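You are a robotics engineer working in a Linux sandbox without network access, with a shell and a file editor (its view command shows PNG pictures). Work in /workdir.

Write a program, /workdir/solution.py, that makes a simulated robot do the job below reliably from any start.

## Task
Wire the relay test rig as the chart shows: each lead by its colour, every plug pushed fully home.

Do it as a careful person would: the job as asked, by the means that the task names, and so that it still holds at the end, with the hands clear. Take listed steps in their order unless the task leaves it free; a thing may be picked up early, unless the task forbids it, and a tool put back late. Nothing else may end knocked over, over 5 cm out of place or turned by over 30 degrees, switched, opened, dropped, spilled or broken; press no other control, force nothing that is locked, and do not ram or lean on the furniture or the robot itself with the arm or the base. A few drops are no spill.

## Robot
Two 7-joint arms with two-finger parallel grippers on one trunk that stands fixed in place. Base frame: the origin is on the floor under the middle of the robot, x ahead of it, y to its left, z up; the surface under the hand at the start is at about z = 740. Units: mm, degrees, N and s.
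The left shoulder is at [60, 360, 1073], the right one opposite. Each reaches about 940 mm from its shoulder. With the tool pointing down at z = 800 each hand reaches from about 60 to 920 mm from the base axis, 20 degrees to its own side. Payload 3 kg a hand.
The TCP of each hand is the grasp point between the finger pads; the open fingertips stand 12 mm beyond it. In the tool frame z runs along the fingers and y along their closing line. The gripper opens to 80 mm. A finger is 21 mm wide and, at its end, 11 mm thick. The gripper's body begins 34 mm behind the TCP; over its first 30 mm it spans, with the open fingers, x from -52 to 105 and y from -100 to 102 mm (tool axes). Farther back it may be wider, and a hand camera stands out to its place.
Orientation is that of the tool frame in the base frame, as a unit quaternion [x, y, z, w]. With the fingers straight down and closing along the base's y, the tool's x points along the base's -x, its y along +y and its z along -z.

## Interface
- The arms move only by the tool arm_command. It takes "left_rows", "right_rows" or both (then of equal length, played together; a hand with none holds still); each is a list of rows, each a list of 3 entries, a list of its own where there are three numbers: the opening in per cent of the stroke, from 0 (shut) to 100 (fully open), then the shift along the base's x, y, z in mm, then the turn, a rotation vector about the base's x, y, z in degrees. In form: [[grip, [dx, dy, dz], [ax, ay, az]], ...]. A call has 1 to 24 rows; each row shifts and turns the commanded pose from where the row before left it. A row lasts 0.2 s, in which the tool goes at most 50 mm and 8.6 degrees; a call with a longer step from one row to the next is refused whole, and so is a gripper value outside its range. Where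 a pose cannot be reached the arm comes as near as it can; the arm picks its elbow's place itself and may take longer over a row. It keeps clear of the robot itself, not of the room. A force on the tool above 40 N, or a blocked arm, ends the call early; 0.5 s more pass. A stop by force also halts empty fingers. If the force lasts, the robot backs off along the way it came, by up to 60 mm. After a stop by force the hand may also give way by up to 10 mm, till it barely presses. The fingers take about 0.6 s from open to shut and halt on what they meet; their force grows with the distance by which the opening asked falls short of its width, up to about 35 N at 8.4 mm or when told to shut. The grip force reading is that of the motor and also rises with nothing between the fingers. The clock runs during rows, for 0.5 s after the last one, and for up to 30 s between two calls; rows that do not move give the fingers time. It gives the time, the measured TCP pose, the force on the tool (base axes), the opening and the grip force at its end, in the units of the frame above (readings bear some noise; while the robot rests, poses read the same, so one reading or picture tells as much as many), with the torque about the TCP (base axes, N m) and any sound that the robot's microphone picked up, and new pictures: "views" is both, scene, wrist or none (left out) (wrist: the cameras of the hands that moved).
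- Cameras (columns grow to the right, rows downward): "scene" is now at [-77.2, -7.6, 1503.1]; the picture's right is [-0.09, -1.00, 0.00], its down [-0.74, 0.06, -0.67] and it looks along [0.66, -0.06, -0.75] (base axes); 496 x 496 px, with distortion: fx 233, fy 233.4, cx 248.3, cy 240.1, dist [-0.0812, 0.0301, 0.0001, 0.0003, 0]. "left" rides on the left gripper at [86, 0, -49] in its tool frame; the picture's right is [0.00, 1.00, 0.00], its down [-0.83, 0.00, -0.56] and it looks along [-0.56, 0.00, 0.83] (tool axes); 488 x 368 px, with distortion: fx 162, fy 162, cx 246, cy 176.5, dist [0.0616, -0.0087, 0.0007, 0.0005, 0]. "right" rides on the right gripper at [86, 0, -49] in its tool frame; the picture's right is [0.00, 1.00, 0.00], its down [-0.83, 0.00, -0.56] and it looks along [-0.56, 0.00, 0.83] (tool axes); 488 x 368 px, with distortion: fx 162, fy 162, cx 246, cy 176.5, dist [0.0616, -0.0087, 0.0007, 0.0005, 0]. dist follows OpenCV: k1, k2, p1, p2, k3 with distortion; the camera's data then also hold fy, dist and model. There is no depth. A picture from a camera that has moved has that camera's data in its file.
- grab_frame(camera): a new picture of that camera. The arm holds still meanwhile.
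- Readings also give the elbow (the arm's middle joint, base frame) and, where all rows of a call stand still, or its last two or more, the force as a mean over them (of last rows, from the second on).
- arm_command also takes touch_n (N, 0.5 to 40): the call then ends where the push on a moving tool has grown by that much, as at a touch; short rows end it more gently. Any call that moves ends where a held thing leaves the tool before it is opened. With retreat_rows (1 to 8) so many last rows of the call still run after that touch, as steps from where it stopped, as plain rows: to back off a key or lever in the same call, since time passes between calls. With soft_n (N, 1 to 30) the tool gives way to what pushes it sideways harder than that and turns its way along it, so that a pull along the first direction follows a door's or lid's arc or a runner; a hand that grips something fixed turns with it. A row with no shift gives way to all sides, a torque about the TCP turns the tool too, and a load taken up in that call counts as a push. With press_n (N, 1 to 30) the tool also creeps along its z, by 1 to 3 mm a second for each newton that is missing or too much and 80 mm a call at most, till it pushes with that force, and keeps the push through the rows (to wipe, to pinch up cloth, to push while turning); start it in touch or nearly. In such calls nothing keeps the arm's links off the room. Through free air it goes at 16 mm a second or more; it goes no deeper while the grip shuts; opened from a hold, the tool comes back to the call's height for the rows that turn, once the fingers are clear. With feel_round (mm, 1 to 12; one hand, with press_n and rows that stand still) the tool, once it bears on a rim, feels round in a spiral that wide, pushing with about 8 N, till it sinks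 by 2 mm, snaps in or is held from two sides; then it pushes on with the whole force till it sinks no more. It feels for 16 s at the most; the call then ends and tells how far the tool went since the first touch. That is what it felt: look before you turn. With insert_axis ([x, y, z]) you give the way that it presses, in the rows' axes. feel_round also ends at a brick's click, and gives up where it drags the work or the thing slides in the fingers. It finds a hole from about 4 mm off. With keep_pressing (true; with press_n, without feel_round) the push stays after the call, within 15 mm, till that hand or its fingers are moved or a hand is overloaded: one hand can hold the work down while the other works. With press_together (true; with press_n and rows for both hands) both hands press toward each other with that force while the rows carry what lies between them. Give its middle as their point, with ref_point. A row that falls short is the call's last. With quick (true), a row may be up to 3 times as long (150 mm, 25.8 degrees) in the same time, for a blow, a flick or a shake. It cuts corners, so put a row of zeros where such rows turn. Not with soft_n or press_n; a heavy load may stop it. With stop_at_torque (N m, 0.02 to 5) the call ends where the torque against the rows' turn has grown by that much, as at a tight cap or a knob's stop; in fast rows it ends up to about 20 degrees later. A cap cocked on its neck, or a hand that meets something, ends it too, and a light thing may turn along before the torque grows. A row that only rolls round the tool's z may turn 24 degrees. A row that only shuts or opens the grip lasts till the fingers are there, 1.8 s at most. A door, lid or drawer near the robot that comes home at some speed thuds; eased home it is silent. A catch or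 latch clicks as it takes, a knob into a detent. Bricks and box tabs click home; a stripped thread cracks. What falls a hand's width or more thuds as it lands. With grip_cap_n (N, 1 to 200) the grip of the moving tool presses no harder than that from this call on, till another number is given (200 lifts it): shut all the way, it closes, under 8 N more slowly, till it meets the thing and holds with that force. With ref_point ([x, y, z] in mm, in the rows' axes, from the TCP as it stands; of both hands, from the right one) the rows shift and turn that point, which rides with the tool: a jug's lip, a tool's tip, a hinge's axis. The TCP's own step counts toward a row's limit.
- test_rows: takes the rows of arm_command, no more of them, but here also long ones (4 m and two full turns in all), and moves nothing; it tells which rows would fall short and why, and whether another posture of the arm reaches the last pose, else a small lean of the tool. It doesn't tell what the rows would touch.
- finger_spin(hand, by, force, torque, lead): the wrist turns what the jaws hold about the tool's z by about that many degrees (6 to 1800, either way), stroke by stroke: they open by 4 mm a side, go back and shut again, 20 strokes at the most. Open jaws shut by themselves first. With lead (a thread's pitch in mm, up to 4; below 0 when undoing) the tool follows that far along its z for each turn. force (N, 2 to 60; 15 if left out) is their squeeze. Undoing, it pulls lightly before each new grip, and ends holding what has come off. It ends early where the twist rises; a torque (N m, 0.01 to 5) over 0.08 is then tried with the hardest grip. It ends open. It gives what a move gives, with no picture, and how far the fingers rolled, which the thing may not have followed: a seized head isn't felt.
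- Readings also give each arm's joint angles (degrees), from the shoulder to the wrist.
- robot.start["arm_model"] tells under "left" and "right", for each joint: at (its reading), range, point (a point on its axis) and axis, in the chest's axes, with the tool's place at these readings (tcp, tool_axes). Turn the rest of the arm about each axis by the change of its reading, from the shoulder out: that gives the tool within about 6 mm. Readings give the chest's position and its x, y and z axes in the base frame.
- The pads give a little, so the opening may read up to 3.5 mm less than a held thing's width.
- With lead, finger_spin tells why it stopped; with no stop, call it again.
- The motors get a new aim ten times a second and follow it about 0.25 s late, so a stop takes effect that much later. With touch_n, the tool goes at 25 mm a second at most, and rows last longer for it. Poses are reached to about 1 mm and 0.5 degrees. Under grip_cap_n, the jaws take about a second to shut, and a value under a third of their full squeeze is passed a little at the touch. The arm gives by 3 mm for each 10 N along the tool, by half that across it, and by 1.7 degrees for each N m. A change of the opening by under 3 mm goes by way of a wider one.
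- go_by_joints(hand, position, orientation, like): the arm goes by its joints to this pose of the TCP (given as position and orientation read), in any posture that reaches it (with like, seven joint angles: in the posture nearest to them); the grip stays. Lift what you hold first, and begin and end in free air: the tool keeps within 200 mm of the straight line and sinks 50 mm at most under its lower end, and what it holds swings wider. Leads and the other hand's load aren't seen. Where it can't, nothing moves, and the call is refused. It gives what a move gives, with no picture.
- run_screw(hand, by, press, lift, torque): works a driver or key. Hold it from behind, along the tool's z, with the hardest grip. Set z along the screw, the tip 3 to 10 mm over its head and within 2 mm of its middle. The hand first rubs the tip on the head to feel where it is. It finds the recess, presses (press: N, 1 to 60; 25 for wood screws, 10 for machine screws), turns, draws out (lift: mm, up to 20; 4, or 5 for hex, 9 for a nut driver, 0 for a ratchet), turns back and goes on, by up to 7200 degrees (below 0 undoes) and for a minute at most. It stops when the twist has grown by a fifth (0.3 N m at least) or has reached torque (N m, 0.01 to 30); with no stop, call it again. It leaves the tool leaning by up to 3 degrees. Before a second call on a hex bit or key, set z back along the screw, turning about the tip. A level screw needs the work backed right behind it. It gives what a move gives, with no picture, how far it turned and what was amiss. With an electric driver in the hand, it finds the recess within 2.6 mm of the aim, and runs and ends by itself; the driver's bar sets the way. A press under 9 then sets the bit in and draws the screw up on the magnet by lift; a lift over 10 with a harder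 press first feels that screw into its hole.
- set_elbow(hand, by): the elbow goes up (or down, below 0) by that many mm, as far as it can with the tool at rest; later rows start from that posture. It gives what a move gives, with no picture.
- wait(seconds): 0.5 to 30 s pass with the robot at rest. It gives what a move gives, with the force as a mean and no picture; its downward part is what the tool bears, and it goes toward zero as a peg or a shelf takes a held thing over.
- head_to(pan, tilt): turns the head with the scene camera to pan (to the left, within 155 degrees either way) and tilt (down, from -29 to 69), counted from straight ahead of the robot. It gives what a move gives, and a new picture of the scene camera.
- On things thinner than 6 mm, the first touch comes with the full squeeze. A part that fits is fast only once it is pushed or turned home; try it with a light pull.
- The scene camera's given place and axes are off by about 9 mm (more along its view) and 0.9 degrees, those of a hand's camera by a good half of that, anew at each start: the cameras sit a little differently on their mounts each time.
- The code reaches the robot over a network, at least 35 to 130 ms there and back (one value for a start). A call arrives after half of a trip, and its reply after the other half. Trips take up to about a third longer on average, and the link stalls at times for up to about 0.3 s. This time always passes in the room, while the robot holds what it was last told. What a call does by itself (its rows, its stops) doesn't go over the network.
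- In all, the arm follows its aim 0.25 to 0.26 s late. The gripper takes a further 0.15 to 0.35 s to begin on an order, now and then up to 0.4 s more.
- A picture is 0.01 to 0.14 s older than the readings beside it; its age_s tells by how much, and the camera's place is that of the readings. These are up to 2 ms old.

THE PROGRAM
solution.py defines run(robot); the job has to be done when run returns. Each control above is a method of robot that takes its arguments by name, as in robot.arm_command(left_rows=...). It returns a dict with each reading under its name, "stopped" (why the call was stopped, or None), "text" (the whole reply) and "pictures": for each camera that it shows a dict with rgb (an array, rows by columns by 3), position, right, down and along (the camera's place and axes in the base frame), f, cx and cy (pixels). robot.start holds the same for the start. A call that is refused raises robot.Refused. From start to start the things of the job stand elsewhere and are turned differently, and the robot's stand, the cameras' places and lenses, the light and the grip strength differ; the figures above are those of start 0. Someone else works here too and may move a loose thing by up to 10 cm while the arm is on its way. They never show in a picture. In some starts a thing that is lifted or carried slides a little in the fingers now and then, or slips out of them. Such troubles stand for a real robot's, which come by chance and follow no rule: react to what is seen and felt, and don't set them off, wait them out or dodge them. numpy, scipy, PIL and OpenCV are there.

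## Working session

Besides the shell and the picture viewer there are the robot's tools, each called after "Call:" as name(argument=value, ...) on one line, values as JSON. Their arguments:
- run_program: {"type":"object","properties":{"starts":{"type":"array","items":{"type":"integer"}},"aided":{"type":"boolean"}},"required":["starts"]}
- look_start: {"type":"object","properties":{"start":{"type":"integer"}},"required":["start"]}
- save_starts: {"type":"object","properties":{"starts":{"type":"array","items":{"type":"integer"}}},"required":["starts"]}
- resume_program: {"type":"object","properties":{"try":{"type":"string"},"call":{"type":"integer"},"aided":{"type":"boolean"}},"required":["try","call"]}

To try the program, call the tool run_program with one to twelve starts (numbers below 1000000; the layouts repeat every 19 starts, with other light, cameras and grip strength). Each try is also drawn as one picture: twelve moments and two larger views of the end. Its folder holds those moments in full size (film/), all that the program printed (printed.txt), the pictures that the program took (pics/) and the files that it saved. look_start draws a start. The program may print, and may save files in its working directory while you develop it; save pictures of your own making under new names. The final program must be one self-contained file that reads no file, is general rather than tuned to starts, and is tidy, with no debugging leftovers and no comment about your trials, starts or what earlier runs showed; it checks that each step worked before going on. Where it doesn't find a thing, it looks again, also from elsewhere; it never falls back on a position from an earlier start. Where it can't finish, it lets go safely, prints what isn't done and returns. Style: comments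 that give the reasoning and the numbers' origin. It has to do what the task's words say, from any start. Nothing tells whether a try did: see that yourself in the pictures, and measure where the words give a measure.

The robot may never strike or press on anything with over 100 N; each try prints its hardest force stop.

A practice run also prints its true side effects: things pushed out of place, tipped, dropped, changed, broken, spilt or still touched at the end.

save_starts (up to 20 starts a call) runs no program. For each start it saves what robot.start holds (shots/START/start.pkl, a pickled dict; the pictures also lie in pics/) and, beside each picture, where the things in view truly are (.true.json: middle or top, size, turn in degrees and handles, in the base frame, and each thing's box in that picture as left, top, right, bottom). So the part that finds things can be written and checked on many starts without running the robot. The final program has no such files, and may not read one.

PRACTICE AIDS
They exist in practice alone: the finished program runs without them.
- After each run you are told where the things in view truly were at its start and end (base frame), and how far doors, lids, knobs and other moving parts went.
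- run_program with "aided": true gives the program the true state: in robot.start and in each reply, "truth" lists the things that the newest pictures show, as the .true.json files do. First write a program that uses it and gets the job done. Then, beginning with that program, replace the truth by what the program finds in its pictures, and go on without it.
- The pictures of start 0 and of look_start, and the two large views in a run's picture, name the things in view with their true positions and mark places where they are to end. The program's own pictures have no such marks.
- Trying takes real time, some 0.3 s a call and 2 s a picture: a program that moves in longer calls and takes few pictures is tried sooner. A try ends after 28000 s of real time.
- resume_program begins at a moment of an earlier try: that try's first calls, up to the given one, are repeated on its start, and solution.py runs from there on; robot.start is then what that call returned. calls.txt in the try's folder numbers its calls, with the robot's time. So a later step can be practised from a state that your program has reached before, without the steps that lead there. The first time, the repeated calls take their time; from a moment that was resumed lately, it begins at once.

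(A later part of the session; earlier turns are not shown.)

```bash
cd /workdir && cat src/g_job.py
```

```text
# ---------------------------------------------------------------------------
# Grips
# ---------------------------------------------------------------------------
DROP = GRIP_Z - TABLE - PLUG_RADIUS - 0.5      # so far under the TCP a held plug's axis runs
STAND_OFF = 105.0           # from this far before its panel the camera sees a socket well
PEEP = 56.0                 # opened this far, the fingers hide no part of a plug under them
SHOULDER = 29.0             # from the TCP to the shoulder, with the pads at the body's rear end
# A way to hold a plug: its heading less the hand's, the hand's lean and opening, where
# along the body and how high the TCP goes, and the widths that tell of a good hold.
Hold = namedtuple('Hold', 'turn lean opening offset z widths')
HOLDS = [
    # In line and leaning, the only hold that can plug in. Less lean eases the wrist close to the shoulder.
    *(Hold(0, lean, 22.0, BODY / 2 - SHOULDER, GRIP_Z, (11.3, 15.0)) for lean in (LEAN, 50.0, 41.0)),
    Hold(180, LEAN, 22.0, 0.0, GRIP_Z, (10.5, 18.0)),
    # Upright, the fingertips pass over the 4 mm leads and still reach under the body's widest edge at 6 mm.
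    *(Hold(turn, 0.0, 22.0, -3.0, TABLE + 15.7, (10.5, 15.0)) for turn in (0, 180)),
    # The palm is 200 mm wide, so a plug that lies along a panel is taken from
    # corner to corner, pin and lead passing beside the fingertips.
    *(Hold(turn, lean, 54.0, -2.0, GRIP_Z, (24.0, 42.0)) for turn in (70, -70, 110, -110) for lean in (LEAN, 50.0))]
# Where no plug can be taken, the lead is drawn out by its cable, with the fingertips on the table.
CABLE_HOLDS = [
    *(Hold(turn, 0.0, 22.0, 0.0, TABLE + 11.0, (0.8, 9.0)) for turn in (0, 180)),
    *(Hold(turn, LEAN, 22.0 if turn % 180 == 0 else 44.0, 0.0, GRIP_Z - 1.5, (0.8, 9.0)) for turn in range(-120, 181, 60))]
# Lean and roll of the hand at a socket, the plainest first. Where the next instrument
# stands forward, leaning keeps the palm back and rolling lifts its end over that lid.
STANCES = [(LEAN, 0.0), (50.0, 0.0)] + [(50.0, side * roll) for roll in (10, 15, 20, 25, 30) for side in (1, -1)]
LAID = 470.0                # from the TCP to where the lower pin lands, so that the lead ends up taut
Socket = namedtuple('Socket', 'box number')
Stance = namedtuple('Stance', 'lean roll room')
# errand is 'fetch' (lay the plug where it can be taken in line), 'stow' (lay the
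# lead beside the instruments) or 'plug'.
Grip = namedtuple('Grip', 'plug arm hold pose socket errand cost')
Plan = namedtuple('Plan', 'way then ease')      # the poses after the grip, and those that follow at the goal


def grip_pose(middle, heading, hold):
    return Pose(at_height(middle + hold.offset * along(heading), hold.z), heading - hold.turn, hold.lean)


def socket_pose(socket, distance, rise, lean=LEAN, roll=0.0):
    """The hand facing a socket, its TCP so far before the panel and over the socket's axis."""
    heading = socket.box.heading
    point = socket.box.sockets()[socket.number] - distance * along(heading) + rise * rolled_up(heading, roll)
    return Pose(point, heading, lean, roll)


def paying_out(top, end, bow=0.0):
    """Poses from where a lead hangs free down to end: first till its lower plug touches, then
    about round that plug, so that the lead neither drags nor piles up. bow bends the way along y."""
    return [Pose(top.point + (end.point - top.point) * (across, across, down) + (0, bow * np.sin(np.pi * across), 0),
                 *(a + across * (b - a) for a, b in zip(top[1:], end[1:])))
            for across, down in ((0, 0), (0, 0.08), (0.1, 0.18), (0.3, 0.29), (0.55, 0.42), (0.85, 0.72), (1, 1))]


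def before_socket(socket, lean, roll, rise=DROP, distance=STAND_OFF):
    """The hand with the pin still 30 mm from the panel, or nearer, and clear over the plugs beside it."""
    return socket_pose(socket, min(SHOULDER + PIN + 30, distance), rise + 20, lean, roll)


def stance_at(socket, walls, lean=None, shoulder=SHOULDER):
    """The plainest stance that leaves 4 mm of room with the plug home, else the roomiest."""
    tried = []
    for angles in STANCES if lean is None else [(lean, roll) for _, roll in STANCES]:
        pose = socket_pose(socket, shoulder, DROP, *angles)
        tried.append(Stance(*angles, min(clearance(walls, pose, 20.0), headroom(pose, 20.0))))
        if tried[-1].room >= 4:
            break
    return max(tried, key=lambda stance: stance.room)


def clutter(bench, colour, middles, headings, hold):
    """How badly other leads are in the way of a hold: about 2 for a lead that a fingertip would catch."""
    leads, plugs = bench.others(colour), bench.others(colour, 7)
    headings = np.asarray(headings, float)
    tcp = middles + hold.offset * along(headings)
    finger = patch(np.linspace(-9, 9, 7), np.linspace(7, hold.opening / 2 + 13, 8))
    fingers = placed(np.r_[finger, finger * (1, -1)], tcp, headings - hold.turn)
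    cost = (17 if hold.lean else 2) * bench.read(leads, fingers).mean(-1) + 15 * bench.read(plugs, fingers).mean(-1)
    if hold.lean > LEAN:      # the plug on the palm's back then comes down to 6 mm
        cost += 3 * bench.read(plugs, placed(patch((-75, -65, -55), np.arange(-18, 19, 6)), tcp, headings - hold.turn)).max(-1)
    return cost + 8 * bench.read(leads, placed(patch(np.linspace(-24, 30, 19), (-4, 0, 4)), middles, headings)).mean(-1)


def held_shoulder(view, colour, drop):
    """How far the shoulder of a plug held in line stands before the TCP; None if
    no plug shows there. drop is its depth under the TCP."""
    heading = np.degrees(np.arctan2(view.axes[0, 1], -view.axes[1, 1]))
    ahead = np.arange(14, 46, 0.5)
    filled = plug_profile(view, colour, view.tcp - drop * UP, heading, ahead)[:, 13:28].mean(1) > 0.7
    if not filled[4:10].all() or filled.all():
        return None
    return ahead[4 + np.argmin(filled[4:])]


def standing_out(view, socket, colour):
    """By how many mm a plug in a socket is short of home, from where its body
    narrows to the lead (6 mm wide in the picture); None if there is no such plug."""
    away = np.arange(20, 58, 0.5)
    share = plug_profile(view, colour, socket.box.sockets()[socket.number], socket.box.heading + 180, away)
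    width = cv2.morphologyEx(0.5 * share.sum(1), cv2.MORPH_CLOSE, np.ones((15, 1), np.uint8)).ravel()
    body = np.median(width[:16])
    return away[np.argmin(width > (body + 6) / 2)] - BODY if body > 9.5 else None


# ---------------------------------------------------------------------------
# The job
# ---------------------------------------------------------------------------
class Job:
    def __init__(self, robot):
        self.robot = robot
        self.arms = [Arm(robot, side) for side in ('left', 'right')]
        self.boxes, self.wiring, self.bench = [], None, None
        self.stowed = {}        # colour: its lane beside the instruments, 0 being the outermost
        self.fetched = {colour: [] for colour in COLOURS}      # where its plugs lay that were only shifted, in a row
        self.due = []           # the leads that may be plugged in now
        self.setbacks = []      # grips that came to nothing
        self.sought = []        # sockets that were missed and sought anew
        self.active = None

    def use(self, arm):
        """The arms share the space before the panels, so they take turns. False if the other can't leave."""
        self.active = arm
        return all(other is arm or other.park() for other in self.arms)

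    def look_from(self, arm, pose, turns=(0,), enough=0.3):
        """A picture from a pose, with the hand turned outward by the first of the turns
        that leaves the arm enough ease, else by the easiest. None if it can't get there."""
        poses = [pose._replace(heading=pose.heading + turn * arm.sign) for turn in turns]
        ease = np.minimum(arm.chain.best(poses), enough)
        for n in np.argsort(-ease, kind='stable')[:2]:
            if ease[n] > 0 and self.use(arm) and arm.travel(poses[n]):
                return arm.look()
        say('    no look', arm.side, pose.point, ease)
        return None

    # -- Finding things ------------------------------------------------------
    def find_jig(self):
        front = rough_jig(View(self.robot.start, 'scene', np.zeros(6)))
        for arm in self.arms:
            arm.park()
        for pan, tilt in ((0, 48), (0, 38), (20, 48), (-20, 48)):
            if front is None:
                front = rough_jig(View(self.robot.head_to(pan=pan, tilt=tilt), 'scene', np.zeros(6)))
        return front

    def find_instruments(self, front):
        """Sights the sockets with both hands from four places each, which also tells how the cameras sit.
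        If that leaves doubt, the lookouts are shifted and the last two rounds of pictures are pooled."""
        views = []
        for back in (0, 35, -20, 70, 15):
            for arm in reversed(self.arms):
                for dx, dy, heading in ((-130, 260, 75), (-160, 130, 80), (-160, -10, 60), (-130, 20, -20)):
                    point = at_height(front + (dx - back, dy * arm.sign), HIGH + 10)
                    views.append(self.look_from(arm, Pose(point, heading * arm.sign), (0, 15, 30, 45)))
            pooled = [view for view in views[-16:] if view]
            boxes = locate(pooled, front, {arm.side: arm.mount for arm in self.arms})
            if boxes:
                break
        else:
            return False
        self.boxes, self.bench = boxes, Bench(boxes)
        for arm in self.arms:      # the chart's foot begins 245 mm behind the panels
            arm.chain.boxes, arm.fence = boxes, self.bench.middle[0] + 40
        for view in pooled:
            view.mask_fingers()
        self.bench.update(pooled)
        return True

    def read_wiring(self):
        jig = self.boxes[0]
        for arm, dx, dy, z in ((0, -20, 30, 340), (0, -70, 60, 320), (1, -20, -30, 340), (1, -90, -60, 360)):
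            view = self.look_from(self.arms[arm], Pose(at_height(jig.pose[:2] + (dx, dy), TABLE + z), 0.0, 80.0))
            chart = view and read_chart(view, jig)
            if chart:
                named = {box.name: box for box in self.boxes}
                self.wiring = {colour: [Socket(named[name], k) for name, k in ends] for colour, ends in chart.items()}
                say(chart)
                return True
        return False

    def overview(self, arm, spots, z=HIGH + 40):
        """Looks down from spots: ahead of the panels' middle and toward the arm's side.
        At this small lean the fingers hide nothing nearer than the bench's edge."""
        views = []
        for dx, dy in spots:
            point, view = at_height(self.bench.middle + (dx, dy * arm.sign), z), None
            for looker in sorted(self.arms, key=lambda other: other is not arm):
                x = max(point[0], 420 - abs(point[1] - 360 * looker.sign) ** 2 / 700)      # not too near the shoulder
                if not view and point[1] * looker.sign > -280:      # nor under the other arm
                    view = self.look_from(looker, Pose(np.array([x, *point[1:]]), 0.0, 20.0), (30, 60, 90, 120, 150), 0.6)
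            views.append(view)
        self.bench.update([view for view in views if view])

    def resight(self, view, socket):
        """Brings an instrument's pose up to date; False if too little of it showed."""
        sightings = sight_sockets(view, socket.box)
        if len(sightings) < 2 and socket.number not in [s[2] for s in sightings]:
            return False
        say('  resight', socket.box.name, len(sightings), socket.box.pose)
        adjust(sightings, [socket.box], {})
        say('         ', socket.box.pose)
        return True

    def relocate(self, arm, socket):
        """Seeks an instrument anew, which may have been moved by 10 cm."""
        box = socket.box
        middle = at_height(box.pose, HIGH + 20) - 150 * along(box.heading)
        views = [self.look_from(arm, Pose(middle + (0, dy * arm.sign, 0), box.heading), (0, 20, 40, 60, 80))
                 for dy in (20, -70)]
        views = [view for view in views if view]
        if views:
            turns = np.array(sorted(np.arange(-20, 21, 2.5), key=abs))
            pose, evidence = find_row(views, box.name, box.pose[:2], 110.0, box.heading + turns, 1, box.filled)
            say('  relocate', box.name, box.pose, pose, evidence)
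            sure = evidence > 1.2      # more than one picture can give
            if sure[socket.number] and sure.sum() >= 0.6 * (len(sure) - len(box.filled)):
                if np.linalg.norm(box.sockets(pose) - box.sockets(), axis=1)[sure].max() > 8:
                    box.pose = pose
                for view in views:
                    self.resight(view, socket)
        self.sought.append(socket)

    # -- Choosing ------------------------------------------------------------
    def empty(self, *colours):
        return [socket for colour in colours or COLOURS for socket in self.wiring[colour]
                if socket.number not in socket.box.filled]

    def side(self, colour):
        """1 for a lead that belongs left of the jig's middle, else -1."""
        middle = np.mean([socket.box.sockets()[socket.number][1] for socket in self.wiring[colour]])
        return 1 if middle > self.boxes[0].pose[1] else -1

    def in_front(self):
        """The leads that still lie loose before the panels."""
        return [c for c in COLOURS if self.bench.loose(c) == 2 and c not in self.stowed]

    def must_wait(self, colour):
        """Whether this lead's plugs would be in the way of the rolled hand at another empty socket."""
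        own = self.empty(colour)
        now, then = obstacles(self.boxes), obstacles(self.boxes, own)
        return any(stance_at(other, then).room < min(stance_at(other, now).room - 0.5, 3.0)
                   for other in self.empty() if other not in own)

    def grips(self, plug, arm, hold, walls):
        """What can be done with this hold on a plug, each errand with what speaks against it."""
        pose = grip_pose(plug.middle, plug.heading, hold)
        # The wrist winds from 80 degrees inward to 280 outward of the line from the shoulder.
        middle = arm.chain.polar(pose.point)[1] + 100 * arm.sign
        pose = pose._replace(heading=middle + wrap(pose.heading - middle))
        cost = float(arm.chain.strain(pose.point, pose.heading, hold.lean))
        room = clearance(walls, pose, hold.opening) if cost < np.inf else -np.inf
        if room < -2:      # the hand is a little slimmer than its boxes, and it feels its way down
            return []
        colour, own = plug.colour, arm.sign == self.side(plug.colour)
        cost += float(clutter(self.bench, colour, plug.middle, plug.heading, hold)) + plug.back / 100
        cost += np.interp(room, (-2, 3, 10), (4.0, 0.7, 0.0))
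        cost += 0.1 * (arm is not self.active) + 0.5 * (not own) + 0.3 * (hold.turn % 180 != 0) + 0.15 * (hold.lean != LEAN)
        for old in self.setbacks:
< truncated lines 260-445 >
...update([grip.arm.look()], radius)
        shown = self.bench.stretches(colour) if grip.plug.back else shown if sure else self.bench.plugs[colour]
        shown = [p for p in shown if p.colour == colour and np.linalg.norm(p.middle - grip.plug.middle) < 40
                 and abs(wrap(p.heading - grip.plug.heading)) < 40]
        new = min((g for plug in shown for g in self.grips(plug, grip.arm, grip.hold, walls) if g.errand == grip.errand),
                  key=lambda g: g.cost, default=None)
        say('  sighted', [(p.middle, round(p.heading), round(p.fit, 2)) for p in shown], new and round(new.cost, 2))
        if not new or new.cost > grip.cost + 1.5:
            return None
        return new._replace(pose=new.pose._replace(heading=grip.pose.heading + wrap(new.pose.heading - grip.pose.heading)))

    def approach(self, grip, then):
        """Brings the open fingers just over a plug, looking twice on the way in case it was moved."""
        arm = grip.arm
        arm.opening = PEEP
        top, *down = self.descent(grip)
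        grip = self.use(arm) and arm.travel(top, [*down, grip.pose, *then]) and self.sight_plug(grip, 450.0, sure=False)
        if not grip:
            return None
        down, walls = self.descent(grip), obstacles(self.boxes)
        if clearance(walls, down[-1], PEEP) < 6:
            arm.set_grip(grip.hold.opening)
        feeling = {'touch_n': 8.0} if clearance(walls, down[-1], arm.opening) < 12 else {}
        return arm.carry(*down, mm=35, rest=1, **feeling) and self.sight_plug(grip, 130.0)

    def take(self, grip):
        """Grips the plug and lifts it. Returns how far its axis runs under the TCP, or None."""
        arm, hold = grip.arm, grip.hold
        over = lifted(grip.pose, hold.z + 14)
        arm.set_grip(hold.opening)
        if not arm.ready(over, grip.pose) or not arm.move(over, mm=12, rest=1):
            return None
        arm.settle(over)
        if arm.move(arm.aim._replace(point=arm.aim.point - 14 * UP), mm=4, rest=1, touch_n=3.5) and not hold.lean:
            arm.settle(grip.pose)
        short = arm.read('position')[2] - hold.z
        say('  down', arm.read('position') - grip.pose.point, arm.read('force'))
        if short > 6:      # on top of a plug
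            return None
        arm.set_grip(0.0)
        say('  shut', arm.read('grip_width'), arm.read('finger_force'), arm.read('force'), arm.read('position') - grip.pose.point)
        narrow, wide = hold.widths
        if narrow < arm.read('grip_width') < wide:
            self.bench.forget(grip.plug.colour)
            self.stowed.pop(grip.plug.colour, None)
            if arm.move(lifted(arm.aim, GRIP_Z + 30), mm=12) and narrow < arm.read('grip_width') < wide:
                return DROP + short
            self.set_down(arm, hold.z, hold.opening)
        else:
            arm.set_grip(hold.opening)
        return None

    def set_down(self, arm, z, opening):
        """Lowers the hand to z or till it or its load touches, and opens it."""
        if arm.read('grip_width') > 0.8:
            way = [lifted(arm.aim, z + 25)]
            if arm.aim.point[2] > z + 26 and arm.chain.room(steps(arm.aim, way)) > 5:
                arm.carry(*way, mm=25)
            arm.ready(lifted(arm.aim, z))
            arm.move(lifted(arm.aim, z + 0.5), mm=5, touch_n=3.5)
        arm.set_grip(opening)

    def plug_in(self, grip, drop):
        """From before the socket: finds the hole and pushes the plug home. True once it is in."""
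        arm, socket, colour, lean = grip.arm, grip.socket, grip.plug.colour, grip.pose.lean
        lookout = arm.aim
        distance = -socket.box.local(lookout.point)[0]
        # The picture doesn't tell how the plug tips in the fingers, so a miss is tried again higher and lower.
        for rise in (drop, drop + 4.5, drop - 4.5):
            view = arm.look()
            shoulder = held_shoulder(view, colour, drop)
            say('  held', shoulder, arm.read('grip_width'), TRUTH(arm, colour))
            if not shoulder or not SHOULDER - 8 < shoulder < SHOULDER + 5:
                return False
            # From under 95 mm the camera only grazes the panel, so it may well miss the discs.
            if not self.resight(view, socket) and distance > 95 and socket not in self.sought:
                return False
            stance, way = stance_at(socket, obstacles(self.boxes), lean, shoulder), along(socket.box.heading)
            say('  stance', stance)
            if stance.room < 0 and shoulder < SHOULDER - 2:      # it has slid, and the palm needs that length
                return False

            def pose(depth):
                return socket_pose(socket, shoulder + PIN - depth, rise, lean, stance.roll)

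            def depth():
                return (arm.read('position') - pose(0).point) @ way

            arm.heard, found = '', False
            clear = before_socket(socket, lean, stance.roll, rise, distance)
            if arm.carry(clear, mm=18) and arm.ready(pose(-15), pose(PIN)) and arm.move(pose(-15), pose(-5), mm=15, rest=1):
                arm.settle(pose(-5))
                say('  before', arm.read('position') - pose(-5).point, arm.read('force'), TRUTH(arm, colour), socket.box.sockets()[socket.number])
                arm.move(arm.aim._replace(point=arm.aim.point + 10 * way), mm=1.5, touch_n=3.0)
                say('  touch %.1f' % depth(), arm.read('position') - pose(depth()).point)
                arm.press(way, 10.0, 5, feel_round=5.0)
                say('  felt %.1f' % depth(), arm.read('position') - pose(depth()).point, arm.heard)
                found = depth() > 4
                if found and self.push_home(arm, socket, depth):
                    return True
                arm.move(arm.aim._replace(point=arm.aim.point - (depth() + 12) * way), mm=6)
            arm.carry(clear, lookout, mm=20, rest=1)
            if found:
                break
        return False

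    def push_home(self, arm, socket, depth):
        """The spring pin takes about 8 N and the lightest instrument slides at 15, so a
        plug that binds is rocked in instead of pushed harder. It snaps as it gets home."""
        way = along(socket.box.heading)
        arm.press(way, 10.0, 8)
        for degrees in (2.0, 3.5, 5.0, 5.0, 5.0, 5.0, 5.0):
            say('  pushed %.1f' % depth(), arm.read('force'), arm.read('torque') * 10, arm.heard)
            if 'snap' in arm.heard:
                break
            arm.wiggle(way, 10.0, socket.box.sockets()[socket.number] + 4 * way, degrees)
        return 'snap' in arm.heard or depth() > PIN - 2

    def leave(self, arm, socket):
        """Lets go of a plug in its socket and draws the fingers off it, up and back."""
        arm.set_grip(20.0)
        way = along(socket.box.heading)
        off = arm.aim._replace(point=arm.aim.point - 14 * way + 16 * rolled_up(arm.aim.heading, arm.aim.roll))
        arm.move(off, mm=14)
        arm.carry(*arm.easiest([off._replace(point=at_height(off.point - 20 * way, HIGH - 25))])[0], mm=20)

    def inspect(self, arm, socket):
        """Looks down on a socket and those beside it: {socket: mm short of home}.
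        A plug that isn't there counts as loose again."""
        view = self.look_from(arm, socket_pose(socket, 65.0, HIGH - SOCKET_Z), (0, 20, 40))
        short, box = {}, socket.box
        for k, colour in list(box.filled.items()) if view else ():
            if abs(k - socket.number) <= 1:
                out = standing_out(view, Socket(box, k), colour)
                say('  seat', colour, box.name, k, out)
                if out is None:
                    del box.filled[k]
                else:
                    short[Socket(box, k)] = out
        # The first few mm that neighbours have in common are the instrument's own shift.
        common = np.clip(min(short.values()), 0, 3) if len(short) > 1 else 0
        return {socket: out - common for socket, out in short.items()}

    def reseat(self, arm, socket, short):
        """Takes hold of a plug that stands out of its socket and pushes it again."""
        stance = stance_at(socket, obstacles(self.boxes))
        over, pose = (socket_pose(socket, SHOULDER + short + back, DROP + up, stance.lean, stance.roll)
                      for back, up in ((14, 25), (0, 0)))
        arm.opening, arm.heard = 20.0, ''
        if arm.carry(lifted(over, HIGH), over, mm=20) and arm.ready(pose) and arm.move(pose, mm=5, touch_n=5.0):
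            arm.set_grip(0.0)
            self.push_home(arm, socket, lambda: PIN - short + (arm.read('position') - pose.point) @ along(pose.heading))
        self.leave(arm, socket)

    def check(self, arm, socket):
        """True if the plug is home, if need be after pushing it twice more."""
        for attempt in range(3):
            short = self.inspect(arm, socket).get(socket)
            if short is None or short < 2.5:
                return short is not None
            if attempt < 2:
                self.reseat(arm, socket, short)
        return False

    def handle(self, grip, plan):
        """One errand with one plug. False if it came to nothing."""
        say('%.0f' % grip.arm.reply['time'], 'GRIP', grip.errand, grip.plug.colour, grip.plug.middle, round(grip.plug.heading), grip.arm.side, grip.hold.turn, round(grip.hold.lean), grip.socket.box.name, grip.socket.number, 'CABLE %d' % grip.plug.back if grip.plug.back else '')
        grip = self.approach(grip, plan.way + plan.then)
        plan = grip and self.plan(grip, grip.arm.joints(), [plan])
        if not plan:
            return False
        way = plan.way
        arm, socket, colour, lane = grip.arm, grip.socket, grip.plug.colour, self.free_lane(grip.plug.colour)
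        drop = self.take(grip)
        if not drop:
            return False
        plugging = grip.errand == 'plug'
        if plugging:
            self.fetched[colour] = []
        elif grip.errand == 'fetch' or colour in self.due:
            self.fetched[colour].append(grip.plug)
        carried = arm.hoist(way if plugging else way[:-1])
        say('  carried', carried, arm.read('joint angles'), arm.read('grip_width'))
        if carried and not plugging:
            if grip.errand == 'stow':
                self.stowed[colour] = lane
            self.set_down(arm, way[-1].point[2], grip.hold.opening)
            return True
        if carried and self.plug_in(grip, drop):
            socket.box.filled[socket.number] = colour
            self.leave(arm, socket)
            home = self.check(arm, socket)
            say('  IN', home, TRUTH(arm, colour))
            return home
        # Whatever went wrong, a plug that is still held is laid on a free spot.
        if arm.read('grip_width') > 2:
            here = grip.plug._replace(middle=arm.aim.point, heading=arm.aim.heading + grip.hold.turn)
            plan = self.plan(grip._replace(plug=here, pose=arm.aim, errand='fetch'), arm.joints())
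            arm.carry(*(plan.way[:-1] if plan else ()), mm=32)
        self.set_down(arm, grip.hold.z, grip.hold.opening)
        if plugging:
            self.relocate(arm, socket)
        return False

    def unseated(self):
        """Goes over all the plugs once more, since later leads may have pulled at them."""
        sockets = [Socket(box, k) for box in self.boxes for k in sorted(box.filled)]
        bad = []
        for socket in sorted(sockets, key=lambda s: s.box.sockets()[s.number][1]):
            arm = self.arms[0 if socket.box.sockets()[socket.number][1] > 0 else 1]
            if socket.number in socket.box.filled and not self.check(arm, socket):
                bad.append(socket)
        return [socket for socket in bad if socket.number in socket.box.filled]

    def worth_a_search(self, grip):
        """Before a lead is wired over one that is lost; and while a plug of
        it is unseen, before a lead is taken by its cable or shifted on and on."""
        plugs, colour = self.bench.plugs, grip.plug.colour
        if grip.errand == 'plug':
            return any(self.bench.loose(c) and not plugs[c] for c in COLOURS)
        return len(plugs[colour]) < self.bench.loose(colour) and (grip.plug.back > 0 or len(self.fetched[colour]) == 3)

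    def wire(self):
        """Works till all sockets are full or no way is left; returns the plugs that aren't home."""
        searches = 0
        for _ in range(60):
            if not self.empty():
                unseated = self.unseated()
                if not self.empty():
                    return unseated
            grip, plan = self.choose()
            if searches < (3 if grip else 7) and (not grip or self.worth_a_search(grip)):
                say('SEARCH', {c: len(self.bench.plugs[c]) for c in COLOURS if self.bench.loose(c)})
                dx, z = ((0, 40), (40, 10), (-40, 80))[searches % 3]
                spots = np.array([(220, 480), (0, 480), (-185, 420), (-185, 180), (-185, -60)]) + (dx, 0)
                for arm in self.arms:
                    self.overview(arm, spots, HIGH + z)
                searches += 1
            elif grip:
                worked = self.handle(grip, plan)
                if not worked:
                    say('  SETBACK')
                    self.setbacks.append(grip)
                self.look_after(grip, worked)
            else:
                break
        return self.unseated()

    def look_after(self, grip, worked):
        """Looks where the lead has gone, and at those that it may have moved."""
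        arm, colour = grip.arm, grip.plug.colour
        if not self.bench.loose(colour):
            return
        if arm.rise():
            self.bench.update([arm.look()])
        spots = [(-185, 300)]
        if colour in self.stowed or not worked:
            spots.insert(0, (0, 480))
        if self.in_front() or not worked:
            spots += [(-185, 50), (-185, -200)]
        self.overview(arm, spots)

    def let_go(self):
        """Puts down whatever the hands hold."""
        for arm in self.arms:
            arm.resync()
            if arm.opening == 0:
                self.set_down(arm, GRIP_Z, 22.0)

    def run(self):
        """Does the job; returns what is left undone."""
        front = self.find_jig()
        if front is None or not self.find_instruments(front):
            return ['the instruments were not found']
        if not self.read_wiring():
            return ['the chart could not be read']
        unseated = self.wire()
        return [f'{colour} plug not home in {socket.box.name} {socket.box.terminals[socket.number][0]}'
                for colour in COLOURS for socket in self.wiring[colour] if socket in self.empty() + unseated]


def run(robot):
    job = Job(robot)
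    try:
        undone = job.run()
    except robot.Refused as refusal:
        undone = [f'a move was refused ({refusal})']
        job.let_go()
    for arm in job.arms:
        arm.park()
    print('Not done: ' + '; '.join(undone) if undone else 'The rig is wired as the chart shows.')
```

```bash
cd /workdir && sed -n 258,448p src/g_job.py
```

```text
        cost += 0.1 * (arm is not self.active) + 0.5 * (not own) + 0.3 * (hold.turn % 180 != 0) + 0.15 * (hold.lean != LEAN)
        for old in self.setbacks:
            if old.plug.colour == colour and np.linalg.norm(old.plug.middle - plug.middle) < 20:
                cost += 1.5 if (old.arm, old.hold.turn, old.hold.lean > 0) == (arm, hold.turn, hold.lean > 0) else 0.3
        # The end nearer the middle goes first; the other plug then lies outside the finished leads.
        socket = min(self.empty(colour), key=lambda s: s.box is not self.boxes[0])
        costs, whole = {'fetch': cost + 1.2 + len(self.fetched[colour])}, self.bench.loose(colour) == 2
        in_line = hold.turn == 0 and not plug.back
        if in_line and own and whole:
            costs['stow'] = cost + (1.0 + len(self.fetched[colour])) * (colour in self.due)
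        if (in_line and hold.lean and colour in self.due and (own or not whole)
                and stance_at(socket, walls, hold.lean).room >= min(stance_at(socket, walls).room, 4)):
            costs['plug'] = cost + min(arm.chain.strain(*socket_pose(socket, SHOULDER, 0.0)[:2]), 2) / 2
        return [Grip(plug, arm, hold, pose, socket, errand, cost) for errand, cost in costs.items()]

    def choose(self):
        """The next grip. The leads lie across each other, and a finished one would cover
        the rest. So they are first lifted off, the uppermost first, and stowed at the
        sides; then they are wired one by one, and one that is begun is finished."""
        for colour in list(self.stowed):      # another lead may have dragged it back before the panels
            if any(abs(plug.middle[1] - self.bench.middle[1]) < 330 for plug in self.bench.plugs[colour]):
                del self.stowed[colour]
        walls, covered, front = obstacles(self.boxes), self.bench.covered(), self.in_front()
        waiting = [c for c in COLOURS if len(front) < 2 and self.bench.loose(c) == 2 and self.must_wait(c)]
        self.due = [c for c in COLOURS if c not in front or (front == [c] and c not in waiting)]
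        ranks = {c: 0 if self.bench.loose(c) == 1 else 10 + 4 * covered[c] for c in COLOURS if self.bench.loose(c)}
        for colour, lane in self.stowed.items():
            ranks[colour] += 20 + 6 * (colour in waiting) - 0.6 * lane
        best = np.inf, None, None
        for holds, extra in ((HOLDS, 0), (CABLE_HOLDS, 6)):
            ranked = [(rank + extra + grip.cost + 2 * (plug.fit < 0.92), grip)
                      for colour, rank in ranks.items() if rank + extra < best[0]
                      for plug in (self.bench.stretches(colour) if extra else self.bench.plugs[colour])
                      for arm in self.arms for hold in holds for grip in self.grips(plug, arm, hold, walls)]
            ranked.sort(key=lambda pair: pair[0])
            say('  ranked', [(g.plug.colour[:3], round(g.plug.middle[1]), g.arm.side[0], g.hold.turn, round(g.hold.lean), g.errand[0], round(g.cost, 1), round(float(r), 1)) for r, g in ranked[:7]], 'wait', waiting) if ranked or not extra else 0
            for rank, grip in ranked:
                plan = rank < best[0] and self.plan(grip)
                if plan and rank + 6 * max(0.3 - plan.ease, 0) < best[0]:
                    best = rank + 6 * max(0.3 - plan.ease, 0), grip, plan
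        return best[1:]

    def descent(self, grip):
        """From over the instruments down to just over a plug."""
        chain = grip.arm.chain
        ways = chain.variants([lifted(grip.pose, HIGH), lifted(grip.pose, GRIP_Z + 35)])
        return max(ways[::-1], key=lambda way: min(chain.best(way).min(), 0.5))

    def plan(self, grip, q=None, earlier=()):
        """The first way of an errand that the arm goes with ease, else the easiest, else None.
        q is the arm's posture if it is over the plug already; earlier plans are tried first."""
        ways = {'fetch': self.fetch_ways, 'stow': self.stow_ways, 'plug': self.plug_ways}[grip.errand](grip)
        start, plans = self.descent(grip) if q is None else [grip.arm.aim], []
        for way, then, *_ in chained(earlier, islice(ways, 10)):
            plans.append(Plan(way, then, grip.arm.chain.plan([*start, grip.pose, *way, *then], q)[0]))
            if max(plan.ease for plan in plans) > 0.42 - 0.04 * len(plans):
                break
        best = max((plan for plan in plans if plan.ease > -0.1), key=lambda plan: plan.ease, default=None)
        say('  way', grip.errand, grip.plug.colour, grip.arm.side, np.array([p.ease for p in plans]) * 10, best and best.way[-1][:3])
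        return best

    def routes(self, arm, start, end):
        """Ways from one spot to over another with a plug in the hand: low, so that the
        lead stays on the table, or over the instruments where they are in the way."""
        end = end._replace(heading=start.heading + wrap(end.heading - start.heading))
        low = CARRY_Z if any(box.filled for box in self.boxes) else GRIP_Z + 30
        need = min(12.0, arm.chain.room([lifted(start, low), lifted(end, low)]))
        for z in (low, HIGH):
            for way in arm.chain.variants([lifted(start, GRIP_Z + 30), lifted(start, z), lifted(end, z), lifted(end, low)]):
                if z == HIGH or arm.chain.room([pose for pose in way if pose.point[2] > z - 1]) >= need:
                    yield way

    def hung_ways(self, grip, landing, end, bow=0.0):
        """Ways that lift a loose lead clear of the others and lay it out from landing to end."""
        start, sign, chain = lifted(grip.pose, GRIP_Z + 30), grip.arm.sign, grip.arm.chain
        # What the lead drags along stays well inside the bench's front edge. That high, the arm reaches less far across.
        top = np.array([self.bench.middle[0] - 110, start.point[1], HANG_Z])
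        top[1] = sign * max(sign * top[1], 360 - np.sqrt(max(680 ** 2 - (top[0] - 60) ** 2, 0)))
        bearing = chain.polar(top)[1]
        top = Pose(top, bearing + sign * np.clip(sign * (start.heading - bearing), 40, 90), start.lean)
        for heading in sign * np.array([50.0, 90.0]):
            over = Pose(at_height(landing + HANG_BACK * along(heading), HANG_Z), heading, start.lean)
            yield from chain.variants(paying_out(top, start)[::-1] + paying_out(over, end, bow))

    def free_lane(self, colour):
        return min(set(range(len(COLOURS))) - {lane for c, lane in self.stowed.items() if self.side(c) == self.side(colour)})

    def stow_ways(self, grip):
        """Ways to a free lane beside the instruments, as far back as the arm reaches. Where that leaves
        the lead slack it is laid with its belly inward, so that both plugs point to the arm's own side."""
        sign, middle, walls = grip.arm.sign, self.bench.middle, obstacles(self.boxes)
        lane = self.free_lane(grip.plug.colour)
        z = GRIP_Z + (0 if grip.hold.lean else 14)      # taken upright, the plug ends with its tail down
        ends = [Pose(at_height(middle + (back, sign * (535 - 35 * lane)), z), sign * heading)
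                for back in range(350, 60, -10) for heading in (35, 10, -15)]
        lean = stance_at(grip.socket, walls).lean      # it has to be taken up again with the lean for its socket
        again = [lifted(end, GRIP_Z)._replace(lean=lean) for end in ends]
        ends = (end for end, pose, ease in zip(ends, again, grip.arm.chain.best(again))
                if ease > 0.35 and clearance(walls, pose, 22.0) > 15)
        for end in islice(ends, 0, 10, 3):
            landing = np.array([max(end.point[0] - LAID, middle[0] - 190), middle[1] + sign * (525 - 40 * lane), TABLE])
            bow = min(9 * np.sqrt(LAID + 1 - end.point[0] + landing[0]), 100)      # of a circular arc
            for way in self.hung_ways(grip, landing, lifted(end, z + 25), -sign * bow):
                yield way + [end], []

    def strain(self, socket, points, headings, arms):
        """For a grip in line by the best of the arms that reach on to this socket."""
        there = socket_pose(socket, SHOULDER, 0.0)
        return np.min([arm.chain.strain(points, headings) + min(arm.chain.strain(*there[:2]), 3) for arm in arms], 0)

    def landing(self, grip):
        """Where a lead's second plug is to lie: outside the finished leads, within the lead's
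        length of the first socket, and far enough from the outer instrument for the palm."""
        sign, front = grip.arm.sign, self.bench.middle[0] - 215
        last = min(socket.box.pose[0] for socket in self.wiring[grip.plug.colour]) - 170
        offsets = patch(np.arange(0, max(last - front, 1), 10), np.arange(280, 400, 10))
        spots = offsets * (1, sign) + (front, grip.socket.box.sockets()[grip.socket.number][1])
        cost = 30 * self.bench.read(cv2.GaussianBlur(self.bench.others(grip.plug.colour), (0, 0), 25), spots)
        cost += np.linalg.norm(offsets - (15, 350), axis=1) / 200
        # The plug topples and ends 15 mm farther on and 27 inward, turned by its lead to between 55 and 85 degrees.
        second = next(socket for socket in self.wiring[grip.plug.colour] if socket != grip.socket)
        ends, walls = np.c_[spots + (15, -27 * sign), np.full(len(spots), GRIP_Z)], obstacles(self.boxes)
        for heading in sign * np.array([55, 70, 85]):
            room = np.array([clearance(walls, grip_pose(end, heading, HOLDS[0]), 22.0) for end in ends])
            cost += np.minimum(self.strain(second, ends, heading, self.arms), 3) / 6 + np.clip((25 - room) / 60, 0, 0.5)
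        say('  landing', spots[cost.argmin()])
        return at_height(spots[cost.argmin()], TABLE)

    def plug_ways(self, grip):
        """Ways to where the hand sees the socket, and on into it. A loose lead is laid out on the way."""
        socket, lean, walls = grip.socket, grip.pose.lean, obstacles(self.boxes)
        roll = stance_at(socket, walls, lean).roll
        # A socket close before the shoulder leaves the wrist no room, so the hand turns to it from nearer.
        distances = np.array([STAND_OFF, 90.0, 77.0, 68.0])
        facing = [socket_pose(socket, distance, CARRY_Z - SOCKET_Z, lean) for distance in distances]
        n = (np.minimum(grip.arm.chain.best(facing), 0.35) + distances / 500).argmax()
        then = [before_socket(socket, lean, roll, DROP, distances[n]), socket_pose(socket, SHOULDER - 4, DROP, lean, roll)]
        landing = self.landing(grip) if self.bench.loose(grip.plug.colour) == 2 else None
        for via in [facing[n]] + facing[:1] * int(n > 0):
            for way in self.routes(grip.arm, grip.pose, via) if landing is None else self.hung_ways(grip, landing, via):
                if via is facing[0] or grip.arm.chain.room(way[-6:]) > 4:
                    yield way + [facing[n]], then

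    def fetch_ways(self, grip):
        """Ways to free spots from which the plug can be taken in line, even once the other sockets are full."""
        plug, bench = grip.plug, self.bench
        walls = obstacles(self.boxes, [socket for socket in self.empty() if socket != grip.socket])
        x, y, heading = (a.ravel() for a in np.meshgrid(np.arange(-210, -50, 11.0), np.arange(-500, 501, 12.5),
                                                        np.arange(-135, 136, 15.0)))
        spots = np.c_[x + bench.middle[0], y + bench.middle[1], np.full(len(x), GRIP_Z)]
        moved, turned = np.linalg.norm(spots - plug.middle, axis=1), wrap(heading - plug.heading)
        cost = (turned / 65) ** 2 + moved / 250      # the stiff lead swings a plug back that is turned much
        cost[moved + np.abs(turned) < 45] = np.inf
        if plug.back:      # far enough, and the right way, for the plug to follow
            cost += np.maximum(150 - moved, 0) / 25 + (spots - plug.middle) @ along(plug.heading) / 100
        cost += grip.arm.chain.strain(spots, grip.pose.heading + turned, grip.hold.lean)
        takers = [arm for arm in self.arms if arm.sign == self.side(plug.colour) or bench.loose(plug.colour) < 2]
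        for swing in (0, -turned / 3):
            cost += self.strain(grip.socket, spots, heading + swing, takers)
        for socket in self.wiring[plug.colour]:
            if socket.number in socket.box.filled:
                tail = socket_pose(socket, BODY + BOOT, 0.0).point
                cost[np.linalg.norm(spots - tail, axis=1) > CABLE - 30 - plug.back] = np.inf
        for old in self.setbacks:
            cost += 0.5 * (np.linalg.norm(spots - old.plug.middle, axis=1) < 30)
        for old in self.fetched[plug.colour]:      # not back to where it couldn't be taken from
            cost += np.exp(-(np.linalg.norm(spots - old.middle, axis=1) / 80) ** 2 - (wrap(heading - old.heading) / 40) ** 2)
        keep = np.argsort(cost)[:min(4000, np.isfinite(cost).sum())]
        for hold, weight in ((HOLDS[0], 2.0), (grip.hold, 0.7)):
            cost[keep] += weight * clutter(bench, plug.colour, spots[keep], heading[keep], hold)
        offered = []
        for n in keep[np.argsort(cost[keep])]:
            pose = grip_pose(spots[n], heading[n], grip.hold)
            if (all(np.linalg.norm(spots[n] - spots[m]) + abs(heading[n] - heading[m]) > 40 for m in offered)
                    and all(clearance(walls, grip_pose(spots[n], heading[n] + swing, HOLDS[0]), 22.0) > 12
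                            for swing in (0, -turned[n] / 3))
                    and clearance(walls, pose, grip.hold.opening) > 8):
                offered.append(n)
                for way in islice(self.routes(grip.arm, grip.pose, pose), 1):
                    end = pose._replace(heading=way[-1].heading + wrap(pose.heading - way[-1].heading))
                    yield way + [end], self.descent(grip._replace(pose=end))[::-1]

    # -- Handling ------------------------------------------------------------
    def sight_plug(self, grip, radius, sure=True):
        """The same grip on the plug as a new picture shows it; None if it is gone or
        worse off. Unless it has to be sure, a plug that is merely hidden counts as there."""
        colour, walls = grip.plug.colour, obstacles(self.boxes)
        shown = self.bench.update([grip.arm.look()], radius)
        shown = self.bench.stretches(colour) if grip.plug.back else shown if sure else self.bench.plugs[colour]
        shown = [p for p in shown if p.colour == colour and np.linalg.norm(p.middle - grip.plug.middle) < 40
                 and abs(wrap(p.heading - grip.plug.heading)) < 40]
```

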